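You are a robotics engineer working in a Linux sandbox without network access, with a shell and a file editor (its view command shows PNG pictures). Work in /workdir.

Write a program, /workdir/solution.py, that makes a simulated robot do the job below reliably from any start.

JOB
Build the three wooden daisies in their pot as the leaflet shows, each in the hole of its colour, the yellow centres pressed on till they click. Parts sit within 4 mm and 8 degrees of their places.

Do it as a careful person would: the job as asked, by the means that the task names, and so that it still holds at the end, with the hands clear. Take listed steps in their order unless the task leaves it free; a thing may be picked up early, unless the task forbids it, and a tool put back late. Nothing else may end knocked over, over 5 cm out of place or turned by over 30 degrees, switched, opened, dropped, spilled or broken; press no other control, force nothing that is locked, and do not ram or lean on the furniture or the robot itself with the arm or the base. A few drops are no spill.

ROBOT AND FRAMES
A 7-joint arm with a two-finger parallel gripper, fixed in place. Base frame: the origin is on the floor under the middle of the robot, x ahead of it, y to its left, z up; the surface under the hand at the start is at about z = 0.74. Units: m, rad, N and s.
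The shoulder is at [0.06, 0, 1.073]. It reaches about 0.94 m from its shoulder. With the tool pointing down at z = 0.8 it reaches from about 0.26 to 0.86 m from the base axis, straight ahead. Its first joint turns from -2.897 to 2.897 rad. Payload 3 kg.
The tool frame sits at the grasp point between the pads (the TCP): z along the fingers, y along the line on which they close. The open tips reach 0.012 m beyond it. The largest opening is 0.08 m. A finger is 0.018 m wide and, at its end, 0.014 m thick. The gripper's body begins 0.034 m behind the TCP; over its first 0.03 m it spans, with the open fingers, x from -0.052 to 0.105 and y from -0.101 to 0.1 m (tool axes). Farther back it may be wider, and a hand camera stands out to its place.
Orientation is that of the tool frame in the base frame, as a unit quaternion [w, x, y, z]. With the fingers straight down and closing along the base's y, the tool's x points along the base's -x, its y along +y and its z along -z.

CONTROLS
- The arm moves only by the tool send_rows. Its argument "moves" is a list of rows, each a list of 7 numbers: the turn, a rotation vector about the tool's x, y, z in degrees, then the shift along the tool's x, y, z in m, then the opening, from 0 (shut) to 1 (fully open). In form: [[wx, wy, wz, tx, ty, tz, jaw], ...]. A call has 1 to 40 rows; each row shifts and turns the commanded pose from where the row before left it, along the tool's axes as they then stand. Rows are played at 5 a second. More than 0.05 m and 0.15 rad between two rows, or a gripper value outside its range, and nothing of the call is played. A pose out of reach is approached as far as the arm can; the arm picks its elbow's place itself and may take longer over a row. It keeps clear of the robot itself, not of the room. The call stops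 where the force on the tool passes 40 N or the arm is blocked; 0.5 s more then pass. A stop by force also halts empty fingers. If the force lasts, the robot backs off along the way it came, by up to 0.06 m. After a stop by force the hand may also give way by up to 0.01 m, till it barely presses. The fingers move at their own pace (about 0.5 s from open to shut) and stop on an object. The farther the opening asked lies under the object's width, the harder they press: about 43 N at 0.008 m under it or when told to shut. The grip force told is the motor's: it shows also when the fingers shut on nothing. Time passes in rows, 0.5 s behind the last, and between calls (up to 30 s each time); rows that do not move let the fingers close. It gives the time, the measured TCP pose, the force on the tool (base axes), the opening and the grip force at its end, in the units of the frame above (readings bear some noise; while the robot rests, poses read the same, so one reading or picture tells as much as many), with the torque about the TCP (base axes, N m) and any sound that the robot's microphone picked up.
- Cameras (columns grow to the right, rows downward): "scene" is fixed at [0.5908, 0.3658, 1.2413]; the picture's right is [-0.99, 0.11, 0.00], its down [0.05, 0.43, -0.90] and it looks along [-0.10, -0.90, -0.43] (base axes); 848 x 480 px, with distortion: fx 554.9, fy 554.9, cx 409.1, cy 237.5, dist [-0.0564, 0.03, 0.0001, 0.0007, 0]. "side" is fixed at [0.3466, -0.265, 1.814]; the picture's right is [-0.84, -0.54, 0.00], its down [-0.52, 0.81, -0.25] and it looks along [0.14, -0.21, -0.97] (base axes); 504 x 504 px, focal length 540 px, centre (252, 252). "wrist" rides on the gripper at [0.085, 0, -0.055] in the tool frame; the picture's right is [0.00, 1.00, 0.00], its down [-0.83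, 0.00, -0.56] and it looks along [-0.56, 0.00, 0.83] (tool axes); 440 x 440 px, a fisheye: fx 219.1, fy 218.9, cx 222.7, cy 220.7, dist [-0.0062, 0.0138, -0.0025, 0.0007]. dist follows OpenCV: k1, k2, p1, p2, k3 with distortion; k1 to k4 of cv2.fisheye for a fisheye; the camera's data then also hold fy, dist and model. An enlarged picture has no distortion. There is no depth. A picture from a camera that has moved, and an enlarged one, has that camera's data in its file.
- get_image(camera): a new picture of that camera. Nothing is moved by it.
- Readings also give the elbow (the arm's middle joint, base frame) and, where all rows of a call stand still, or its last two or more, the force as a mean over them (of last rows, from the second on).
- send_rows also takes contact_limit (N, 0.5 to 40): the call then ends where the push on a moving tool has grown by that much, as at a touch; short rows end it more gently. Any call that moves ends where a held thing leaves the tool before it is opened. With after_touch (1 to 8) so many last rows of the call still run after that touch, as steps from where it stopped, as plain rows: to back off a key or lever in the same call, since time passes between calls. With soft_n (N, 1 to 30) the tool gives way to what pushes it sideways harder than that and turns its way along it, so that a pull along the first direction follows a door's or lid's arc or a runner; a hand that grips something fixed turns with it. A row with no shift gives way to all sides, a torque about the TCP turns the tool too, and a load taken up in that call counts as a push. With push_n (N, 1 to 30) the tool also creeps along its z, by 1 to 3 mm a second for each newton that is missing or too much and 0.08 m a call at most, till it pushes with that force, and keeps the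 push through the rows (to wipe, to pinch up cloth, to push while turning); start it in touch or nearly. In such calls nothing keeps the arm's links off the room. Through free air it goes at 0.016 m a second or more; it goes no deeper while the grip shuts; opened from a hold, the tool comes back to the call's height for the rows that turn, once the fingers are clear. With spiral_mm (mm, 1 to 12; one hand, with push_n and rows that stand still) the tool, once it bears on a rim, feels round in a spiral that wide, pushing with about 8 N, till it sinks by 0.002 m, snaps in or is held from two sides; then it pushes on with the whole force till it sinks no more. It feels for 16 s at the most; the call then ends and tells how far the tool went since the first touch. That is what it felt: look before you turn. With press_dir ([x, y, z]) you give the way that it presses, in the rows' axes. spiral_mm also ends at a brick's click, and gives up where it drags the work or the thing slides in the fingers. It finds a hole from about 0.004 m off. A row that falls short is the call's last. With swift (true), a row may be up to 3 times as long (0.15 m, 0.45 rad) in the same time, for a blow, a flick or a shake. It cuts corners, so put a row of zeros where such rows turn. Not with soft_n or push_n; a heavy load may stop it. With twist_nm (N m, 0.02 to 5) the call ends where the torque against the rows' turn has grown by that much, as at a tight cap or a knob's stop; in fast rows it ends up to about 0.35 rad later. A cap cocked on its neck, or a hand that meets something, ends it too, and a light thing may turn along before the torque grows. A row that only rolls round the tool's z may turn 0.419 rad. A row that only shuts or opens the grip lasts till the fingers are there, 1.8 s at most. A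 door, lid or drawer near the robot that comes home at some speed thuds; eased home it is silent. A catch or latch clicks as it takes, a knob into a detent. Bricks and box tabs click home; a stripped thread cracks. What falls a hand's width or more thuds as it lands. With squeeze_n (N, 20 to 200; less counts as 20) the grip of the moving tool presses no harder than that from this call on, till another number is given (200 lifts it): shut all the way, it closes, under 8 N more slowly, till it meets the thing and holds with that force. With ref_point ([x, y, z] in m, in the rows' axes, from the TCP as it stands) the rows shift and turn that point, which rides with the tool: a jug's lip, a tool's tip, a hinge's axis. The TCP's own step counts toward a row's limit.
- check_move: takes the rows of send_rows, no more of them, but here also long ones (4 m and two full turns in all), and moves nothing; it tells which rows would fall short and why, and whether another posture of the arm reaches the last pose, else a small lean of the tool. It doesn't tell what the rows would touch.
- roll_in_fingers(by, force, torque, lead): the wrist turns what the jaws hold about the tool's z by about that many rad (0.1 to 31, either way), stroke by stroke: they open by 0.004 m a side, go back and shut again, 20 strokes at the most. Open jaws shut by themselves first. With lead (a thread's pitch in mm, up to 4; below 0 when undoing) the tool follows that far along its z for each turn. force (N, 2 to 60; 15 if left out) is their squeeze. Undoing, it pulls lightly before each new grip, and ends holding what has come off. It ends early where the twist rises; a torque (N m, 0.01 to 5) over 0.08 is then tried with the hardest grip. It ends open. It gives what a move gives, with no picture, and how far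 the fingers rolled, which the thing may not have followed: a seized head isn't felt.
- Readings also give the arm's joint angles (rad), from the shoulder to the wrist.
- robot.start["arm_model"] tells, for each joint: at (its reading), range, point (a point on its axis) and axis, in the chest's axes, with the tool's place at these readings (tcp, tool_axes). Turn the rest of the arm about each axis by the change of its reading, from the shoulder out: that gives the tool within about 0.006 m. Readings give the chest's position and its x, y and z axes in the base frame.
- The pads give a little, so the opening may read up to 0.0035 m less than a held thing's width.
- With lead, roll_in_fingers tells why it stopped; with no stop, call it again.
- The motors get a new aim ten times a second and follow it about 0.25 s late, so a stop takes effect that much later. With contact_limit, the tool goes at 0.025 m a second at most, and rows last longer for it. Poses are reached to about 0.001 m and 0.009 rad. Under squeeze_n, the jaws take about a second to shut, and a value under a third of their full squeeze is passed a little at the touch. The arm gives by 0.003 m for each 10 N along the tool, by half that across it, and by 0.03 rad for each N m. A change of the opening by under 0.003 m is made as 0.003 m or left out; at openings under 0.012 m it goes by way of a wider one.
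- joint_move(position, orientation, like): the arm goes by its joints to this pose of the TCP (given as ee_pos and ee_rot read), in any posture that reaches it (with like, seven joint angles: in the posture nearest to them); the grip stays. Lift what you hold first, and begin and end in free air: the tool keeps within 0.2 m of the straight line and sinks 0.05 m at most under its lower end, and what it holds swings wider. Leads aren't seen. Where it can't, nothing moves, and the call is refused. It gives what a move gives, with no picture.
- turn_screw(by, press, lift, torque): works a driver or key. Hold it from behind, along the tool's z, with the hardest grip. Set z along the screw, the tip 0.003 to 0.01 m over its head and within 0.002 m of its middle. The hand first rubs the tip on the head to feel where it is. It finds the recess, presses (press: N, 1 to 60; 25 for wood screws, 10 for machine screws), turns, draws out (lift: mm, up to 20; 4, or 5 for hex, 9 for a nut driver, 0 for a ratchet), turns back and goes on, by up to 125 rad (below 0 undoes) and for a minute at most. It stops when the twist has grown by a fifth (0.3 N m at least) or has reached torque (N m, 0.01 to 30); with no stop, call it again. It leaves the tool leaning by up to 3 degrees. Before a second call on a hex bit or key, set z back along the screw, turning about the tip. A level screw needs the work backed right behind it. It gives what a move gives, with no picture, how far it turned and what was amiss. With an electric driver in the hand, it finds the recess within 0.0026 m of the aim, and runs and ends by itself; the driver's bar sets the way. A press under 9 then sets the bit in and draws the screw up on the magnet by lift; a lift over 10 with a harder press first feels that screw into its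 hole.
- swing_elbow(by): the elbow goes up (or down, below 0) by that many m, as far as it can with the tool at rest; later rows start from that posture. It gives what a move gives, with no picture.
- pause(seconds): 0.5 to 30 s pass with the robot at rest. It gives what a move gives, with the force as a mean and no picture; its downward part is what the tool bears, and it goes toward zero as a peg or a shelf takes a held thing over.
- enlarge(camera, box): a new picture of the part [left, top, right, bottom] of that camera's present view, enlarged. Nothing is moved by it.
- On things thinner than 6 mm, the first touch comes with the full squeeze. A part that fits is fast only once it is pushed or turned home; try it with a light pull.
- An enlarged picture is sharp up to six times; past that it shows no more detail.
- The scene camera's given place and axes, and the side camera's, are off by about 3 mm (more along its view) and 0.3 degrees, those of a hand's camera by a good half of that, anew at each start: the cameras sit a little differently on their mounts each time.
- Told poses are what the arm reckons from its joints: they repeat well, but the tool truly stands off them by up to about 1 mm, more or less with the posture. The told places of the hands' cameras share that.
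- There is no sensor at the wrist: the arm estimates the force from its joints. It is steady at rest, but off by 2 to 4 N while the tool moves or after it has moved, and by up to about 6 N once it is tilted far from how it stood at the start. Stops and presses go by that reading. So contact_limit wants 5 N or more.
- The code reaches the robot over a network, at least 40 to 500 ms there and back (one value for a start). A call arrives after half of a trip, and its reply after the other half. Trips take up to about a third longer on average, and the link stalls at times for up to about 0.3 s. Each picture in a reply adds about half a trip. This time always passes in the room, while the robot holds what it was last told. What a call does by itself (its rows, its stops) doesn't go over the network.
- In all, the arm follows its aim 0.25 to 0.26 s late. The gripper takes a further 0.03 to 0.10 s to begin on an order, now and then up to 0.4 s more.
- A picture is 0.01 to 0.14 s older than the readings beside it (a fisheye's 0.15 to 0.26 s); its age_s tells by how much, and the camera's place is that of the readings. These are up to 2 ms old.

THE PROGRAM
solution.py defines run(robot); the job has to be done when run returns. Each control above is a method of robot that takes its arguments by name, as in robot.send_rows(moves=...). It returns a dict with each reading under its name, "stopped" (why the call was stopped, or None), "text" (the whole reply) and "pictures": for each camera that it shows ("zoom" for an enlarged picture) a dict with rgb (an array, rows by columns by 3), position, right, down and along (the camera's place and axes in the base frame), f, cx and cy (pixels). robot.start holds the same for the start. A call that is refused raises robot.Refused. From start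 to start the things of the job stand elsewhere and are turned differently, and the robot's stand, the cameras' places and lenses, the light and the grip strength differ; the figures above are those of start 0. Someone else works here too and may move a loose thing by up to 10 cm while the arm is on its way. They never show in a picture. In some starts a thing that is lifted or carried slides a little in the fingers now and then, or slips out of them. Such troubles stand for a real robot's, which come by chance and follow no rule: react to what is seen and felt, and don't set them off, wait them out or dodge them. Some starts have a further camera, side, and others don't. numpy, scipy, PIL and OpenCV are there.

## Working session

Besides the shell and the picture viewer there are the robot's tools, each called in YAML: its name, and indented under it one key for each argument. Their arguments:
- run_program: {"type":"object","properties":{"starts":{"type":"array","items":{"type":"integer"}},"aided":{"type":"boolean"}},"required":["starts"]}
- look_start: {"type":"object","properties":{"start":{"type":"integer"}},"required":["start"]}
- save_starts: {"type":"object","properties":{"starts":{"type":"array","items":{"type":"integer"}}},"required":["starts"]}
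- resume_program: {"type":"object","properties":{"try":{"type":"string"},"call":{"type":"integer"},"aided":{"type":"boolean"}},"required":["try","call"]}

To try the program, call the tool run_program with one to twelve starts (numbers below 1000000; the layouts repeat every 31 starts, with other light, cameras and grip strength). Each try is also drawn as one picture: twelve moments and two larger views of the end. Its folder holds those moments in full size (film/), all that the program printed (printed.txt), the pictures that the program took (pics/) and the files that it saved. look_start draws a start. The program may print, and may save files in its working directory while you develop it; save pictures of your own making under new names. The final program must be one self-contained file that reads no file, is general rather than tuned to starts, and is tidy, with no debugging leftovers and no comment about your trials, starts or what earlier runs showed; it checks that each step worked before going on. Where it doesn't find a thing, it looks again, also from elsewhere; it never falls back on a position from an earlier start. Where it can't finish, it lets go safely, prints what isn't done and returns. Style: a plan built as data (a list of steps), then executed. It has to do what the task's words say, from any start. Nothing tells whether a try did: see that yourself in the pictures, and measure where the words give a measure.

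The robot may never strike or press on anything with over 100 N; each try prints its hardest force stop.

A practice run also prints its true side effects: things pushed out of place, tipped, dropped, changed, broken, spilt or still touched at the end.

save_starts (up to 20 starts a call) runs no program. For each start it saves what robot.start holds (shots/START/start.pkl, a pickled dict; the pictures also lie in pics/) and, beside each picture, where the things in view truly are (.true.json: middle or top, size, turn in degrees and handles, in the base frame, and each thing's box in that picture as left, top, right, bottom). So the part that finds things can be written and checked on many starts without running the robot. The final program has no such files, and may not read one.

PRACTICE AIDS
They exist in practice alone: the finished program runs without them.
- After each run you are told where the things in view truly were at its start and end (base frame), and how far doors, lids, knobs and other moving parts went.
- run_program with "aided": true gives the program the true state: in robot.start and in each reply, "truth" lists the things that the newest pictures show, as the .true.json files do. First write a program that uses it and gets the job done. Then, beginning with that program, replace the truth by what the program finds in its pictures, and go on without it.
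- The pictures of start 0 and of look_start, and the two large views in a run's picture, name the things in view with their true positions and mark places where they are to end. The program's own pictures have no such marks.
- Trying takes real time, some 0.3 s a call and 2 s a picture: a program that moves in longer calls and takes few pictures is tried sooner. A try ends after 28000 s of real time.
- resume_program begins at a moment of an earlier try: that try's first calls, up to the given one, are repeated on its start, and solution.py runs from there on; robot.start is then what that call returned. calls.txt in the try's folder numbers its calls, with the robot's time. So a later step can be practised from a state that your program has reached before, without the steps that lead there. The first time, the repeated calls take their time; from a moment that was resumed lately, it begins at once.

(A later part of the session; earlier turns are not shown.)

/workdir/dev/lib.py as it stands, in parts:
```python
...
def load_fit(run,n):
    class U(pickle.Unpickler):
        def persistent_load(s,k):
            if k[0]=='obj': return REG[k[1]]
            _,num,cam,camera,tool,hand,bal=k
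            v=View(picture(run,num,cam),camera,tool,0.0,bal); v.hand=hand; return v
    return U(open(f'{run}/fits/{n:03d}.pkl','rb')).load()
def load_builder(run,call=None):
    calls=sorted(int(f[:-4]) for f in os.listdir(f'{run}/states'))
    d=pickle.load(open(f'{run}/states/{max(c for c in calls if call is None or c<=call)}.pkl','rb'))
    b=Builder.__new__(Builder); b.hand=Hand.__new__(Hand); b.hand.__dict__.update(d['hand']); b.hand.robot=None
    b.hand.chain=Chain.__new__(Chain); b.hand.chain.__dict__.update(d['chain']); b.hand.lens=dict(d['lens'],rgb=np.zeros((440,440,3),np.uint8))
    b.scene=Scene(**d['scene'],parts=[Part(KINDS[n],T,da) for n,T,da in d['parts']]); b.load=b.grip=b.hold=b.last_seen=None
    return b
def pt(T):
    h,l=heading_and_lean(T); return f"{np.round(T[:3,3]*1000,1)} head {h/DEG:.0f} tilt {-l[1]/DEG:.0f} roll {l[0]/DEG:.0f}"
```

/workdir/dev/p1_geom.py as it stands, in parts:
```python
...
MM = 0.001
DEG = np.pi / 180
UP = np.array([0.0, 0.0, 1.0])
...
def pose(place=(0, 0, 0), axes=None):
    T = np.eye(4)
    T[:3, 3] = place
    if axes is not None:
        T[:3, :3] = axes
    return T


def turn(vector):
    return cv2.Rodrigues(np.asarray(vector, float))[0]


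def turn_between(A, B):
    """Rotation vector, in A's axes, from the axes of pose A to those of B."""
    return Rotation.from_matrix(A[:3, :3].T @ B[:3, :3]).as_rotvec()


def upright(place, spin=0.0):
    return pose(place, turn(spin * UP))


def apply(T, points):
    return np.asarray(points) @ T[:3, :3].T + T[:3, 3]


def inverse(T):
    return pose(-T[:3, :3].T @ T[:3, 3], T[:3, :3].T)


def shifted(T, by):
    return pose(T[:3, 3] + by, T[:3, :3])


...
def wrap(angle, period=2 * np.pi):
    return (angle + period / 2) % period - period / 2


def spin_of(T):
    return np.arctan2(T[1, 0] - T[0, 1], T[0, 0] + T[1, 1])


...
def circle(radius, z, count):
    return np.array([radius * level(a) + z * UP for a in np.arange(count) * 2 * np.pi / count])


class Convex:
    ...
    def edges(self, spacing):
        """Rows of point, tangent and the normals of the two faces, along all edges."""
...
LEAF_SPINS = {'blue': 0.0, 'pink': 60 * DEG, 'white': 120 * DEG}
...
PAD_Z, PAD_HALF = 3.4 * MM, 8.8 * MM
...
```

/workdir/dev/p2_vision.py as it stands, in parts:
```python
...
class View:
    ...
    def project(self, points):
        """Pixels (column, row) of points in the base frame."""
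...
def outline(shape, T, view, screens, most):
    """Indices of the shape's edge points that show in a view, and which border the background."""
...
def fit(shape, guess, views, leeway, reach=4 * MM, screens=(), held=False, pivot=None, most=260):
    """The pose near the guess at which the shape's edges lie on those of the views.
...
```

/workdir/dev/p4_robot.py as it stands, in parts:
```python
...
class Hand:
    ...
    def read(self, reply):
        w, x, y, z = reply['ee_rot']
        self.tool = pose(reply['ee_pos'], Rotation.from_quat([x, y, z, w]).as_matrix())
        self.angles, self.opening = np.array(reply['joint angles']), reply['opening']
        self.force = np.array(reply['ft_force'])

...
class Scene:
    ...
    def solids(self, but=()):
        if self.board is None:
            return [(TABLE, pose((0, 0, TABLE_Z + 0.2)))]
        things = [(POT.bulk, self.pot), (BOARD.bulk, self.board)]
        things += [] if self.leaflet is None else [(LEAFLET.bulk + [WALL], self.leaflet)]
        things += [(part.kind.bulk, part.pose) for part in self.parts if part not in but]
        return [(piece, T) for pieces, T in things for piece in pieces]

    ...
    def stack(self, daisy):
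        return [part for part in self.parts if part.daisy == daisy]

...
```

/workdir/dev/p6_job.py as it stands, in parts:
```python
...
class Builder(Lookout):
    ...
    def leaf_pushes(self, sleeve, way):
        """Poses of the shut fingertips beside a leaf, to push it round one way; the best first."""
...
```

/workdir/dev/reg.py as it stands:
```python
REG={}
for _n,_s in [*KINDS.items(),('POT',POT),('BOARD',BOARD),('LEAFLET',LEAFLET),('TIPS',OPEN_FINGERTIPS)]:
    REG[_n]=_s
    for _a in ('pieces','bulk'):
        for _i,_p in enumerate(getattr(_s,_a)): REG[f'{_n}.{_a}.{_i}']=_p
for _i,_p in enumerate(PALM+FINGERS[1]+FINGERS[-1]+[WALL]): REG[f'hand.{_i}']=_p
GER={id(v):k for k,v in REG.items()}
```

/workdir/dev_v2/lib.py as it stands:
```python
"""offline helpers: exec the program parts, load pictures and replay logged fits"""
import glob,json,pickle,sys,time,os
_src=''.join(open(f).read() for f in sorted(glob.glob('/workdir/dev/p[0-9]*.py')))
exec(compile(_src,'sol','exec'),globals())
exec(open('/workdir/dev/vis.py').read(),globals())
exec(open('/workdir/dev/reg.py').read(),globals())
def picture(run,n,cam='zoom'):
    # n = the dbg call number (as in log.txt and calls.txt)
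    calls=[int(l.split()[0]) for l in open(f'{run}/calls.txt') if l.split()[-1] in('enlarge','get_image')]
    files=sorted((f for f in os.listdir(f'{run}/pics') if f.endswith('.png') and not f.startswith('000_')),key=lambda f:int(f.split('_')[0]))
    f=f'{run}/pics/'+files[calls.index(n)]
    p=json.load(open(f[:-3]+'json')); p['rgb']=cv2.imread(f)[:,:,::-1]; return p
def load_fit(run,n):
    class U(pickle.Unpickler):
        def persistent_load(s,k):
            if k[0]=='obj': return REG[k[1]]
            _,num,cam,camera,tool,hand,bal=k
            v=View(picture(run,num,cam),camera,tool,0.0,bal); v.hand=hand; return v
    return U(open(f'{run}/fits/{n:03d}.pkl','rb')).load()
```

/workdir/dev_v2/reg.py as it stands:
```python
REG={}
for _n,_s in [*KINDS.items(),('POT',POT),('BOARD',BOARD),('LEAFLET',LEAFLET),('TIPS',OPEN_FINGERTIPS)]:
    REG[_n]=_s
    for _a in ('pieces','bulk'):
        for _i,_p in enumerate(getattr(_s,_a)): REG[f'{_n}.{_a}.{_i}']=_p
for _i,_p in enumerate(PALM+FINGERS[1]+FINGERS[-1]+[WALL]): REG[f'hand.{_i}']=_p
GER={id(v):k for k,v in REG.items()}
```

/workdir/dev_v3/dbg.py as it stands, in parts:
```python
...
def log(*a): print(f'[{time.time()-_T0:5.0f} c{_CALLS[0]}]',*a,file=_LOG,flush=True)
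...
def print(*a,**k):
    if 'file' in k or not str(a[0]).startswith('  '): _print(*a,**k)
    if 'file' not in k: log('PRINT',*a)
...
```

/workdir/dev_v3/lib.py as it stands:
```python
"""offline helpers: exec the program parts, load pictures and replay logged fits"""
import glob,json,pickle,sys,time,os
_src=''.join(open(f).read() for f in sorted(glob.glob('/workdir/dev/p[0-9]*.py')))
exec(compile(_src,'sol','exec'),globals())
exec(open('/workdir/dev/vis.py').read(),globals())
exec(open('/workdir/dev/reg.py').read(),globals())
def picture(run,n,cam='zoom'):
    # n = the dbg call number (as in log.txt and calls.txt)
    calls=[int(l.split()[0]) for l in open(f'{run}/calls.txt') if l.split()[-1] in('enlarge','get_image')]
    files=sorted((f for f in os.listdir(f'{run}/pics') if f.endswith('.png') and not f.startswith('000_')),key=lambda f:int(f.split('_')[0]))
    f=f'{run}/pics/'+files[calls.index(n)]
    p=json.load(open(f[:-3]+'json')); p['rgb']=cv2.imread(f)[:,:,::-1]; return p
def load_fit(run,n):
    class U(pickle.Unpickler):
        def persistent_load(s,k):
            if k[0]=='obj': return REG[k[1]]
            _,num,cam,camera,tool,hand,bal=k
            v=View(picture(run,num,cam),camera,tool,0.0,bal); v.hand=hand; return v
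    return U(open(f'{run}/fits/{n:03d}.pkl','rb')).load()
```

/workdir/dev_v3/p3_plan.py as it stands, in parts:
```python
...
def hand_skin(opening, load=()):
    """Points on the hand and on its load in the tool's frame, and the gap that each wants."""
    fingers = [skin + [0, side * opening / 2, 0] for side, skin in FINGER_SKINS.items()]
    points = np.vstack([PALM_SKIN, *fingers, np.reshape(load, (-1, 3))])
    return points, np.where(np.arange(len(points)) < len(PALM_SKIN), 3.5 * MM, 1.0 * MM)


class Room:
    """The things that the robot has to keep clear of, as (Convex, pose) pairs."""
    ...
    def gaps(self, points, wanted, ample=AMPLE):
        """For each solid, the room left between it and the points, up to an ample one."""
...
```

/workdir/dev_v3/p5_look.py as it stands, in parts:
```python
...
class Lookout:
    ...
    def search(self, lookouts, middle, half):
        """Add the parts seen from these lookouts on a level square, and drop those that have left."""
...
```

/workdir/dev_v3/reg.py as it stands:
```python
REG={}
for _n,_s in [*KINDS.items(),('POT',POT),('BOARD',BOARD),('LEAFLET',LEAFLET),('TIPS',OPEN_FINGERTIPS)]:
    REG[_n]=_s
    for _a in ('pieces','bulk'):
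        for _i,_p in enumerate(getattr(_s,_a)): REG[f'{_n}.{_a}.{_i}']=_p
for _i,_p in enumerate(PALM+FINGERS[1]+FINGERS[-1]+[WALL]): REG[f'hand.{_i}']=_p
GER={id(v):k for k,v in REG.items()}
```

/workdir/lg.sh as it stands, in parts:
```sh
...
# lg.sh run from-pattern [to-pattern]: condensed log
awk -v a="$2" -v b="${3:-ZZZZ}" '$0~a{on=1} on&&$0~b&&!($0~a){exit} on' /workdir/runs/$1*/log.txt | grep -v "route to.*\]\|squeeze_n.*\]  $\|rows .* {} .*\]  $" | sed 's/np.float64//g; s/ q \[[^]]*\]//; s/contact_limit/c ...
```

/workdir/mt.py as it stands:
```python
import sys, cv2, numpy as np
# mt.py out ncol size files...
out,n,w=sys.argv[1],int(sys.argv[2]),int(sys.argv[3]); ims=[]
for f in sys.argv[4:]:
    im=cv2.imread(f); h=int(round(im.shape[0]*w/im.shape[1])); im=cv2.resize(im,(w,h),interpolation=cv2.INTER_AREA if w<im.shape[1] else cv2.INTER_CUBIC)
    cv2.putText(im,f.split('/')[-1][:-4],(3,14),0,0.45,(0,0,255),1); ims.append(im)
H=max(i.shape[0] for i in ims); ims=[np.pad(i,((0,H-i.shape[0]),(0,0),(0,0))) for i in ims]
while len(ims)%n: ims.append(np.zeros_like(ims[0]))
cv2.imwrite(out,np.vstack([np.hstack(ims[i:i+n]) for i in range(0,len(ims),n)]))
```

```bash
cd /workdir && cat > t_leaf.py <<'E'
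exec(open('dev/lib.py').read())
np.set_printoptions(precision=1,suppress=True,linewidth=180)
for run,call,daisy in (('018_start10',218,'blue'),('018_start10',251,'pink'),('018_start4',179,'blue'),('018_start4',248,'white'),('018_start5',220,'pink')):
    b=load_builder('runs/'+run,call); scene,hand=b.scene,b.hand
    sleeve=scene.stack(daisy)[1]
    miss = wrap(spin_of(scene.pot) + LEAF_SPINS[daisy] - spin_of(sleeve.pose), np.pi)
    t=time.time(); P=b.leaf_pushes(sleeve,np.sign(miss))
    print(run,daisy,'miss',miss/DEG,len(P),time.time()-t, 'pot',scene.pot[:3,3], 'sleeve',sleeve.pose[:3,3])
    itself, points = Room([(piece, sleeve.pose) for piece in sleeve.kind.bulk]), hand_skin(0.0)[0]
    room = Room(scene.solids([sleeve])); axis = pose(sleeve.pose[:3, 3])
    for tool in P[:6]:
        arc = [axis @ upright((0, 0, 0), np.sign(miss) * k * DEG) @ inverse(axis) @ tool for k in range(120)]
        touch = next((k for k, T in enumerate(arc) if itself.gaps(apply(T, points), -1 * MM).min() < 0), 120)
        print('  ',pt(tool),touch)
E
python3 t_leaf.py
```

```text
018_start10 blue miss -22.265551895463688 28 0.5141003131866455 pot [ 0.7 -0.   0.8] sleeve [ 0.7 -0.1  0.8]
   [695.6 -81.9 827.3] head 97 tilt 15 roll -0 120
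   [700.2 -82.4 826.1] head -38 tilt -30 roll -0 120
   [697.1 -81.2 827.3] head -53 tilt -15 roll 0 120
   [700.2 -82.4 826.1] head 142 tilt 30 roll 0 120
   [695.8 -84.9 826.1] head 97 tilt 30 roll 0 120
   [695.8 -84.9 826.1] head -83 tilt -30 roll 0 120
018_start10 pink miss 25.281653271665096 19 0.5225028991699219 pot [ 0.7 -0.   0.8] sleeve [0.7 0.  0.8]
   [667.7  43.5 827.7] head 65 tilt -15 roll -0 120
   [666.6  44.5 827.7] head 110 tilt -15 roll -0 120
   [668.3  45.7 826.4] head 65 tilt -30 roll -0 120
   [667.3  43.2 826.4] head 50 tilt -30 roll -0 120
   [668.3  47.2 826.4] head 80 tilt -30 roll 0 120
   [667.8  41.6 828.1] head 110 tilt -0 roll 0 120
018_start4 blue miss -8.948936662058111 31 0.5250933170318604 pot [0.6 0.1 0.8] sleeve [0.6 0.  0.8]
   [642.6  11.2 827.4] head -51 tilt -15 roll 0 120
   [639.7  10.4 827.4] head 84 tilt 15 roll -0 120
   [644.4   9.9 826.2] head -36 tilt -30 roll 0 120
   [644.4   9.9 826.2] head 144 tilt 30 roll 0 120
   [641.4  10.7 827.4] head -66 tilt -15 roll -0 120
   [644.1   8.8 826.2] head -51 tilt -30 roll 0 120
018_start4 white miss 21.222805154598596 17 0.5798745155334473 pot [0.6 0.1 0.8] sleeve [0.7 0.1 0.8]
   [702.9  45.6 826.1] head 129 tilt 30 roll 0 120
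   [704.3  44.9 826.1] head 144 tilt 30 roll 0 120
   [705.   50.6 826.1] head 24 tilt -30 roll -0 120
   [700.   49.4 827.3] head -66 tilt -15 roll -0 120
   [705.2  45.6 826.1] head 159 tilt 30 roll 0 120
   [702.3  50.1 827.3] head 9 tilt -15 roll -0 120
018_start5 pink miss 10.549441557786757 20 0.6217052936553955 pot [0.7 0.1 0.8] sleeve [0.7 0.2 0.8]
   [656.  191.3 827.7] head 65 tilt -15 roll -0 120
   [657.  193.7 827.7] head 80 tilt -15 roll 0 120
   [655.8 194.5 827.7] head 125 tilt -15 roll 0 120
   [656.7 193.3 826.5] head 65 tilt -30 roll -0 120
   [654.  192.6 827.7] head 140 tilt -15 roll -0 120
   [657.1 196.  826.5] head 80 tilt -30 roll 0 120
```

```bash
cd /workdir && grep -n -B3 "fell short" runs/01[5-8]_*/log.txt | sed 's/np.float64//g; s/  */ /g' | cut -c1-260
```

```text
runs/017_start9/log.txt-664-[ 1206 c635] rows 14 {} -> [727. -54.4 957.4] F [-1.6, 0.4, -0.2] open 0.0419 0.0 q [-0.07 0.6 -0.07 1.47 0.22 1.28 0.59] 
runs/017_start9/log.txt-665-[ 1208 c637] route to [738.7 281.2 955.7] head -19 tilt -15 roll 0 [0, 34, 0] [955, 955, 955, 955, 955, 955] 0.1s
runs/017_start9/log.txt-666-[ 1209 c638] rows 14 {} -> [738.4 283. 961.6] F [-0.1, 1.0, -0.2] open 0.0419 0.2 q [0.29 0.89 0.1 0.98 0.1 1.48 0.68] 
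runs/017_start9/log.txt:667:[ 1209 c638] PRINT mount the small pink bloom of the white daisy: the arm stopped on its way: it fell short
--
runs/018_start10/log.txt-281-[ 683 c284] rows 1 {'squeeze_n': 36} -> [718.6 -29.9 941.3] F [0.4, 0.0, -0.6] open 0.0617 0.0 q [ 0.16 0.49 -0.23 1.75 0.14 0.93 -0.07] 
runs/018_start10/log.txt-282-[ 683 c284] route to [575.6 107. 793.8] head 90 tilt -7 roll -0 [1, 35, 4] [960, 974, 949, 943, 922, 862] 0.3s
runs/018_start10/log.txt-283-[ 686 c285] rows 19 {} -> [572.3 106.3 790.1] F [-1.6, 0.2, 0.0] open 0.0617 0.2 q [ 0.26 0.46 -0.04 2.27 -0.26 0.45 -1.11] 
runs/018_start10/log.txt:284:[ 686 c285] PRINT mount the large blue bloom of the blue daisy: the arm stopped on its way: it fell short
--
runs/018_start12/log.txt-160-[ 279 c145] pic#45
runs/018_start12/log.txt-161-[ 279 c145] route to [ 668.2 -337.2 956.1] head 13 tilt -15 roll 0 [0, 13, 0] [1008, 982, 956] 0.0s
runs/018_start12/log.txt-162-[ 281 c146] rows 7 {} -> [ 667.9 -335.1 951.4] F [0.3, 1.4, -0.9] open 0.0119 0.1 q [-0.22 0.73 -0.34 1.31 0.06 1.33 -0.74] 
runs/018_start12/log.txt:163:[ 281 c146] PRINT mount the pink stem of the pink daisy: the arm stopped on its way: it fell short
--
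runs/018_start12/log.txt-295-[ 451 c263] pic#65
runs/018_start12/log.txt-296-[ 451 c263] route to [ 668.2 -337.2 956.1] head 13 tilt -15 roll 0 [0, 13, 0] [1008, 982, 956] 0.0s
runs/018_start12/log.txt-297-[ 453 c264] rows 7 {} -> [ 670.1 -336.5 951.3] F [0.5, 1.5, -0.3] open 0.0119 0.1 q [-0.17 0.76 -0.43 1.29 0.12 1.35 -0.77] 
runs/018_start12/log.txt:298:[ 453 c264] PRINT mount the pink stem of the pink daisy: the arm stopped on its way: it fell short
```

```bash
cd /workdir && cat > t_hold.py <<'E'
exec(open('dev/lib.py').read())
np.set_printoptions(precision=1,suppress=True,linewidth=180)
import re
rows=[]
for run in sorted(glob.glob('runs/01[6-8]_*')):
    for l in open(run+'/log.txt'):
        m=re.search(r'fit#(\d+) measure_hold (.*) held n=1 score ([\d.]+)',l)
        if m: rows.append((run,int(m[1]),m[2],float(m[3])))
import collections
by=collections.defaultdict(list)
for r in rows: by[r[2]].append(r[3])
for k,v in by.items(): print(k,len(v),np.percentile(v,[0,5,25,50,100]).round(2).tolist())
print([r for r in rows if r[3]<0.42])
E
python3 t_hold.py
```

```text
Traceback (most recent call last):
  File "/workdir/t_hold.py", line 6, in <module>
    for l in open(run+'/log.txt'):
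             ~~~~^^^^^^^^^^^^^^^^
FileNotFoundError: [Errno 2] No such file or directory: 'runs/016_start7/log.txt'
```

```bash
cd /workdir && sed -i "s#for run in sorted(glob.glob('runs/01\[6-8\]_\*')):#for run in sorted(f[:-8] for f in glob.glob('runs/01[5-8]_*/log.txt')):#" t_hold.py && python3 t_hold.py; df -h /workdir | tail -1
```

```text
large blue bloom 27 [0.46, 0.51, 0.6, 0.62, 0.72]
blue stem 67 [0.19, 0.24, 0.26, 0.55, 0.75]
pink stem 43 [0.07, 0.08, 0.11, 0.61, 0.74]
white stem 28 [0.06, 0.19, 0.57, 0.62, 0.71]
leaf sleeve 69 [0.46, 0.5, 0.57, 0.61, 0.75]
large pink bloom 20 [0.51, 0.52, 0.58, 0.62, 0.68]
large white bloom 23 [0.3, 0.35, 0.55, 0.6, 0.7]
small white bloom 22 [0.49, 0.5, 0.61, 0.66, 0.75]
small pink bloom 18 [0.59, 0.59, 0.64, 0.66, 0.72]
yellow centre 57 [0.35, 0.54, 0.61, 0.66, 0.81]
[('runs/017_start0', 91, 'large white bloom', 0.3), ('runs/017_start0', 93, 'large white bloom', 0.34), ('runs/017_start2', 105, 'yellow centre', 0.35), ('runs/018_start3', 47, 'white stem', 0.16), ('runs/018_start3', 48, 'white stem', 0.26), ('runs/018_start3', 49, 'white stem', 0.06), ('runs/018_start3', 50, 'white stem', 0.25), ('runs/018_start8', 37, 'pink stem', 0.09), ('runs/018_start8', 38, 'pink stem', 0.08), ('runs/018_start8', 39, 'pink stem', 0.1), ('runs/018_start8', 40, 'pink stem', 0.1), ('runs/018_start8', 41, 'pink stem', 0.12), ('runs/018_start8', 42, 'pink stem', 0.13), ('runs/018_start8', 43, 'pink stem', 0.12), ('runs/018_start9', 38, 'blue stem', 0.19), ('runs/018_start9', 39, 'blue stem', 0.22), ('runs/018_start9', 40, 'blue stem', 0.28), ('runs/018_start9', 41, 'blue stem', 0.25), ('runs/018_start9', 43, 'blue stem', 0.27), ('runs/018_start9', 44, 'blue stem', 0.27), ('runs/018_start9', 45, 'blue stem', 0.27), ('runs/018_start9', 46, 'blue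 stem', 0.27), ('runs/018_start9', 47, 'blue stem', 0.26), ('runs/018_start9', 48, 'blue stem', 0.26), ('runs/018_start9', 49, 'blue stem', 0.27), ('runs/018_start9', 50, 'blue stem', 0.26), ('runs/018_start9', 52, 'blue stem', 0.26), ('runs/018_start9', 53, 'blue stem', 0.26), ('runs/018_start9', 54, 'blue stem', 0.26), ('runs/018_start9', 55, 'blue stem', 0.26), ('runs/018_start9', 56, 'blue stem', 0.27), ('runs/018_start9', 57, 'blue stem', 0.27), ('runs/018_start9', 58, 'blue stem', 0.26), ('runs/018_start9', 59, 'blue stem', 0.25), ('runs/018_start9', 61, 'blue stem', 0.25), ('runs/018_start9', 62, 'blue stem', 0.24), ('runs/018_start9', 63, 'blue stem', 0.25), ('runs/018_start9', 64, 'blue stem', 0.24), ('runs/018_start9', 65, 'blue stem', 0.24), ('runs/018_start9', 66, 'blue stem', 0.25), ('runs/018_start9', 67, 'blue stem', 0.26), ('runs/018_start9', 68, 'blue stem', 0.26), ('runs/018_start9', 78, 'blue stem', 0.4), ('runs/018_start9', 84, 'pink stem', 0.07), ('runs/018_start9', 85, 'pink stem', 0.07), ('runs/018_start9', 86, 'pink stem', 0.09), ('runs/018_start9', 87, 'pink stem', 0.08), ('runs/018_start9', 88, 'pink stem', 0.09), ('runs/018_start9', 89, 'pink stem', 0.1), ('runs/018_start9', 90, 'pink stem', 0.09)]
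/dev/vda        252G  2.9G   79G   4% /
```

```bash
cd /workdir && python3 mt.py /tmp/m.png 4 330 runs/017_start0/fits/091.jpg runs/017_start2/fits/105.jpg runs/018_start3/fits/047.jpg runs/018_start3/fits/048.jpg runs/018_start8/fits/037.jpg runs/018_start9/fits/038.jpg runs/018_start9/fits/084.jpg runs/018_start9/fits/037.jpg
```

```text
(no output)
```

View /tmp/m.png

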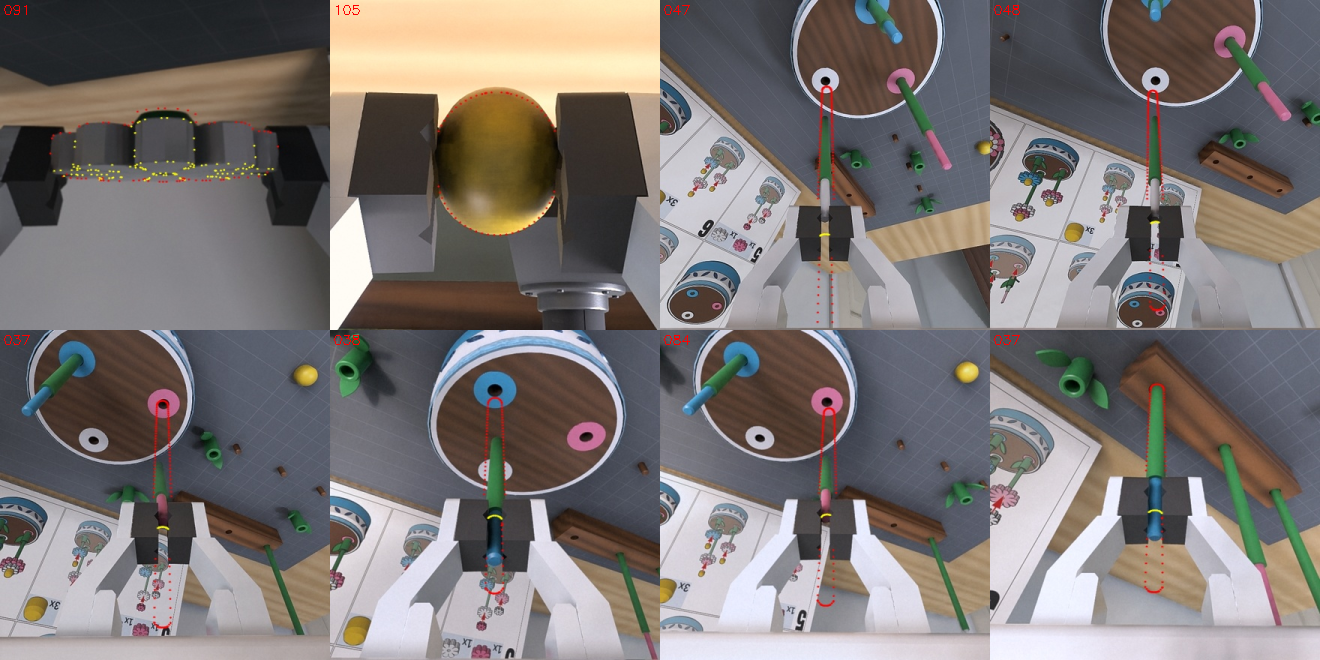

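```bash
cd /workdir && cat > t_hold2.py <<'E'
exec(open('dev/lib.py').read())
np.set_printoptions(precision=1,suppress=True,linewidth=180)
cases=[('018_start3',47),('018_start3',48),('018_start8',37),('018_start9',37),('018_start9',38),('018_start9',40),('018_start9',60),('018_start9',84),('018_start9',78),('017_start0',91),('017_start2',105),('018_start4',34)]
ims=[]
for run,n in cases:
    try: d=load_fit('runs/'+run,n)
    except Exception as e: print(run,n,e); continue
    if d['who']!='measure_hold': print(run,n,d['who']); continue
    kind,before,view=d['shape'],d['guess'],d['views'][0]
    about=pose(PAD_Z*UP); down=-view.tool[2,:3]*[1,0,1]
    t=time.time()
    G=[(s,tip,about@pose(axes=turn([0,tip*DEG,0]))@inverse(about)@shifted(before,s*MM*down)) for s in range(0,49 if kind.is_stem else 15,4) for tip in range(-28,29,7)]
    F=[(fit(kind,g,[view],(1,1,2.5,1,4,1) if kind.is_stem else (2,1.2,2,1,4,3),3*MM,held=True,pivot=apply(inverse(g),PAD_Z*UP),most=120),s,tip) for s,tip,g in G]
    F.sort(key=lambda f:-f[0][1])
    print(run,n,kind.name,'old',round(d['score'],2),f'{time.time()-t:.1f}s')
    for (T,sc),s,tip in F[:4]:
        print('    ',round(sc,2),s,tip,'pad at',apply(inverse(T),PAD_Z*UP)*1000,'turn',turn_between(before,T)/DEG)
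    T=F[0][0][0]
    im=np.ascontiguousarray(np.clip(view.rgb,0,255).astype(np.uint8)[:,:,::-1]); W=view.tool@T
    ch,outer=outline(kind,W,view,(),200)
    for (u,v),o in zip(view.project(apply(W,kind.edges[ch,0])),outer): cv2.circle(im,(int(u*16),int(v*16)),11,(0,0,255),-1,cv2.LINE_AA,4)
    cv2.imwrite(f'/tmp/h{len(ims):02d}.jpg',im); ims.append(1)
E
rm -f /tmp/h??.jpg; python3 t_hold2.py; python3 mt.py /tmp/m.png 5 300 /tmp/h??.jpg
```

```text
018_start3 47 white stem old 0.16 2.3s
     0.65 36 -14 pad at [  0.3   0.6 166.8] turn [18.3 -5.5 -0.1]
     0.65 36 -21 pad at [  0.3   0.7 166.7] turn [18.4 -5.5 -0.1]
     0.65 36 -28 pad at [  0.3   0.8 166.6] turn [18.4 -5.5 -0.1]
     0.65 40 -21 pad at [  0.1  -0.1 167.7] turn [18.2 -5.5 -0.1]
018_start3 48 white stem old 0.26 2.2s
     0.72 32 -7 pad at [  0.3   1.4 165.8] turn [18.6 -5.3 -0.1]
     0.7 36 -28 pad at [  0.2   0.7 166.8] turn [18.5 -5.3 -0.1]
     0.69 44 -14 pad at [ -0.4  -1.1 169.5] turn [18.1 -5.2 -0.1]
     0.69 44 -21 pad at [ -0.4  -1.  169.5] turn [18.1 -5.2 -0.1]
018_start8 37 pink stem old 0.09 2.1s
     0.58 32 -28 pad at [  1.1   1.9 133.6] turn [ 26.3 -17.   -0.4]
     0.57 36 -28 pad at [  0.6   1.  135.9] turn [ 26.  -16.8  -0.3]
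     0.57 36 -21 pad at [  0.6   1.  136. ] turn [ 26.  -16.8  -0.5]
     0.55 40 -28 pad at [  0.1   0.1 138.3] turn [ 25.7 -16.7  -0.3]
018_start9 37 blue stem old 0.44 1.9s
     0.71 16 -14 pad at [ 0.7  0.9 90.1] turn [ 2.1 -2.   0. ]
     0.71 20 -21 pad at [ 0.5  0.8 90.3] turn [ 1.9 -1.9  0. ]
     0.71 16 -28 pad at [ 0.8  1.1 90. ] turn [ 2.1 -2.1  0. ]
     0.71 16 -21 pad at [ 0.7  1.  90.1] turn [ 2.1 -2.   0. ]
018_start9 38 blue stem old 0.19 1.8s
     0.7 16 -21 pad at [-1.4 -1.2 91.4] turn [ 15.3 -15.    0.1]
     0.7 16 -28 pad at [-1.4 -1.2 91.3] turn [ 15.3 -15.    0.1]
     0.68 12 -21 pad at [-0.9 -0.6 90.4] turn [ 15.5 -15.2   0.1]
     0.68 12 -28 pad at [-0.8 -0.6 90.3] turn [ 15.5 -15.2   0.1]
018_start9 40 blue stem old 0.28 1.8s
     0.71 8 -28 pad at [-1.1 -0.8 90.6] turn [ 13.8 -12.5  -0.1]
     0.69 4 -7 pad at [-0.5 -0.2 89.7] turn [ 14.  -12.7   0.1]
     0.69 4 -14 pad at [-0.5 -0.2 89.6] turn [ 14.  -12.7   0. ]
     0.69 4 -21 pad at [-0.4 -0.1 89.5] turn [ 14.1 -12.7  -0. ]
018_start9 60 measure_pot
018_start9 84 pink stem old 0.07 1.9s
     0.59 32 -28 pad at [  1.3   2.7 132.3] turn [ 25.9 -15.5  -0.1]
     0.57 36 -28 pad at [  0.8   1.8 134.5] turn [ 25.6 -15.4  -0.1]
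     0.57 36 -21 pad at [  0.8   1.8 134.6] turn [ 25.5 -15.4  -0.1]
     0.56 40 -28 pad at [  0.2   0.9 136.8] turn [ 25.3 -15.2  -0.1]
018_start9 78 blue stem old 0.4 1.7s
     0.41 0 -7 pad at [-8.5 -0.  74. ] turn [-0.3  0.5 -0.1]
     0.41 0 0 pad at [-8.5 -0.  73.9] turn [-0.3  0.5  0. ]
     0.4 0 7 pad at [-9.   0.1 74.2] turn [ 0.3 -6.1  0. ]
     0.24 4 7 pad at [-10.8  -0.3  72.8] turn [ 0.4 -5.1  0.1]
017_start0 91 large white bloom old 0.3 0.8s
     0.31 0 -7 pad at [-0.  -0.3 13.6] turn [0.1 0.5 0.3]
     0.31 4 7 pad at [-0.  -0.3 13.6] turn [0.2 0.5 0.3]
     0.28 0 7 pad at [-0.  -0.3 13.6] turn [0.2 0.4 0.3]
     0.28 0 0 pad at [-0.  -0.3 13.6] turn [0.2 0.4 0.3]
017_start2 105 yellow centre old 0.35 0.4s
     0.42 0 7 pad at [-4.1 -0.3 12.3] turn [-3.  -2.4  0.7]
     0.4 0 -7 pad at [-5.7  0.2 11.1] turn [ 1.  10.1 -0.2]
     0.39 4 14 pad at [-3.1  0.1 10.7] turn [-0.8 -6.9  0.2]
     0.39 4 0 pad at [-5.3  0.1 12.5] turn [-0.4  4.   0.1]
018_start4 34 blue stem old 0.62 1.8s
     0.62 0 7 pad at [-0.7 -1.2 70. ] turn [-0.5  0.2  0. ]
     0.62 0 0 pad at [-0.7 -1.1 70. ] turn [-0.4  0.1  0. ]
     0.62 0 -7 pad at [-0.6 -1.1 69.4] turn [ 3.6 -2.2 -0. ]
     0.61 0 -14 pad at [-0.6 -1.  69.1] turn [ 5.4 -3.2 -0. ]
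```

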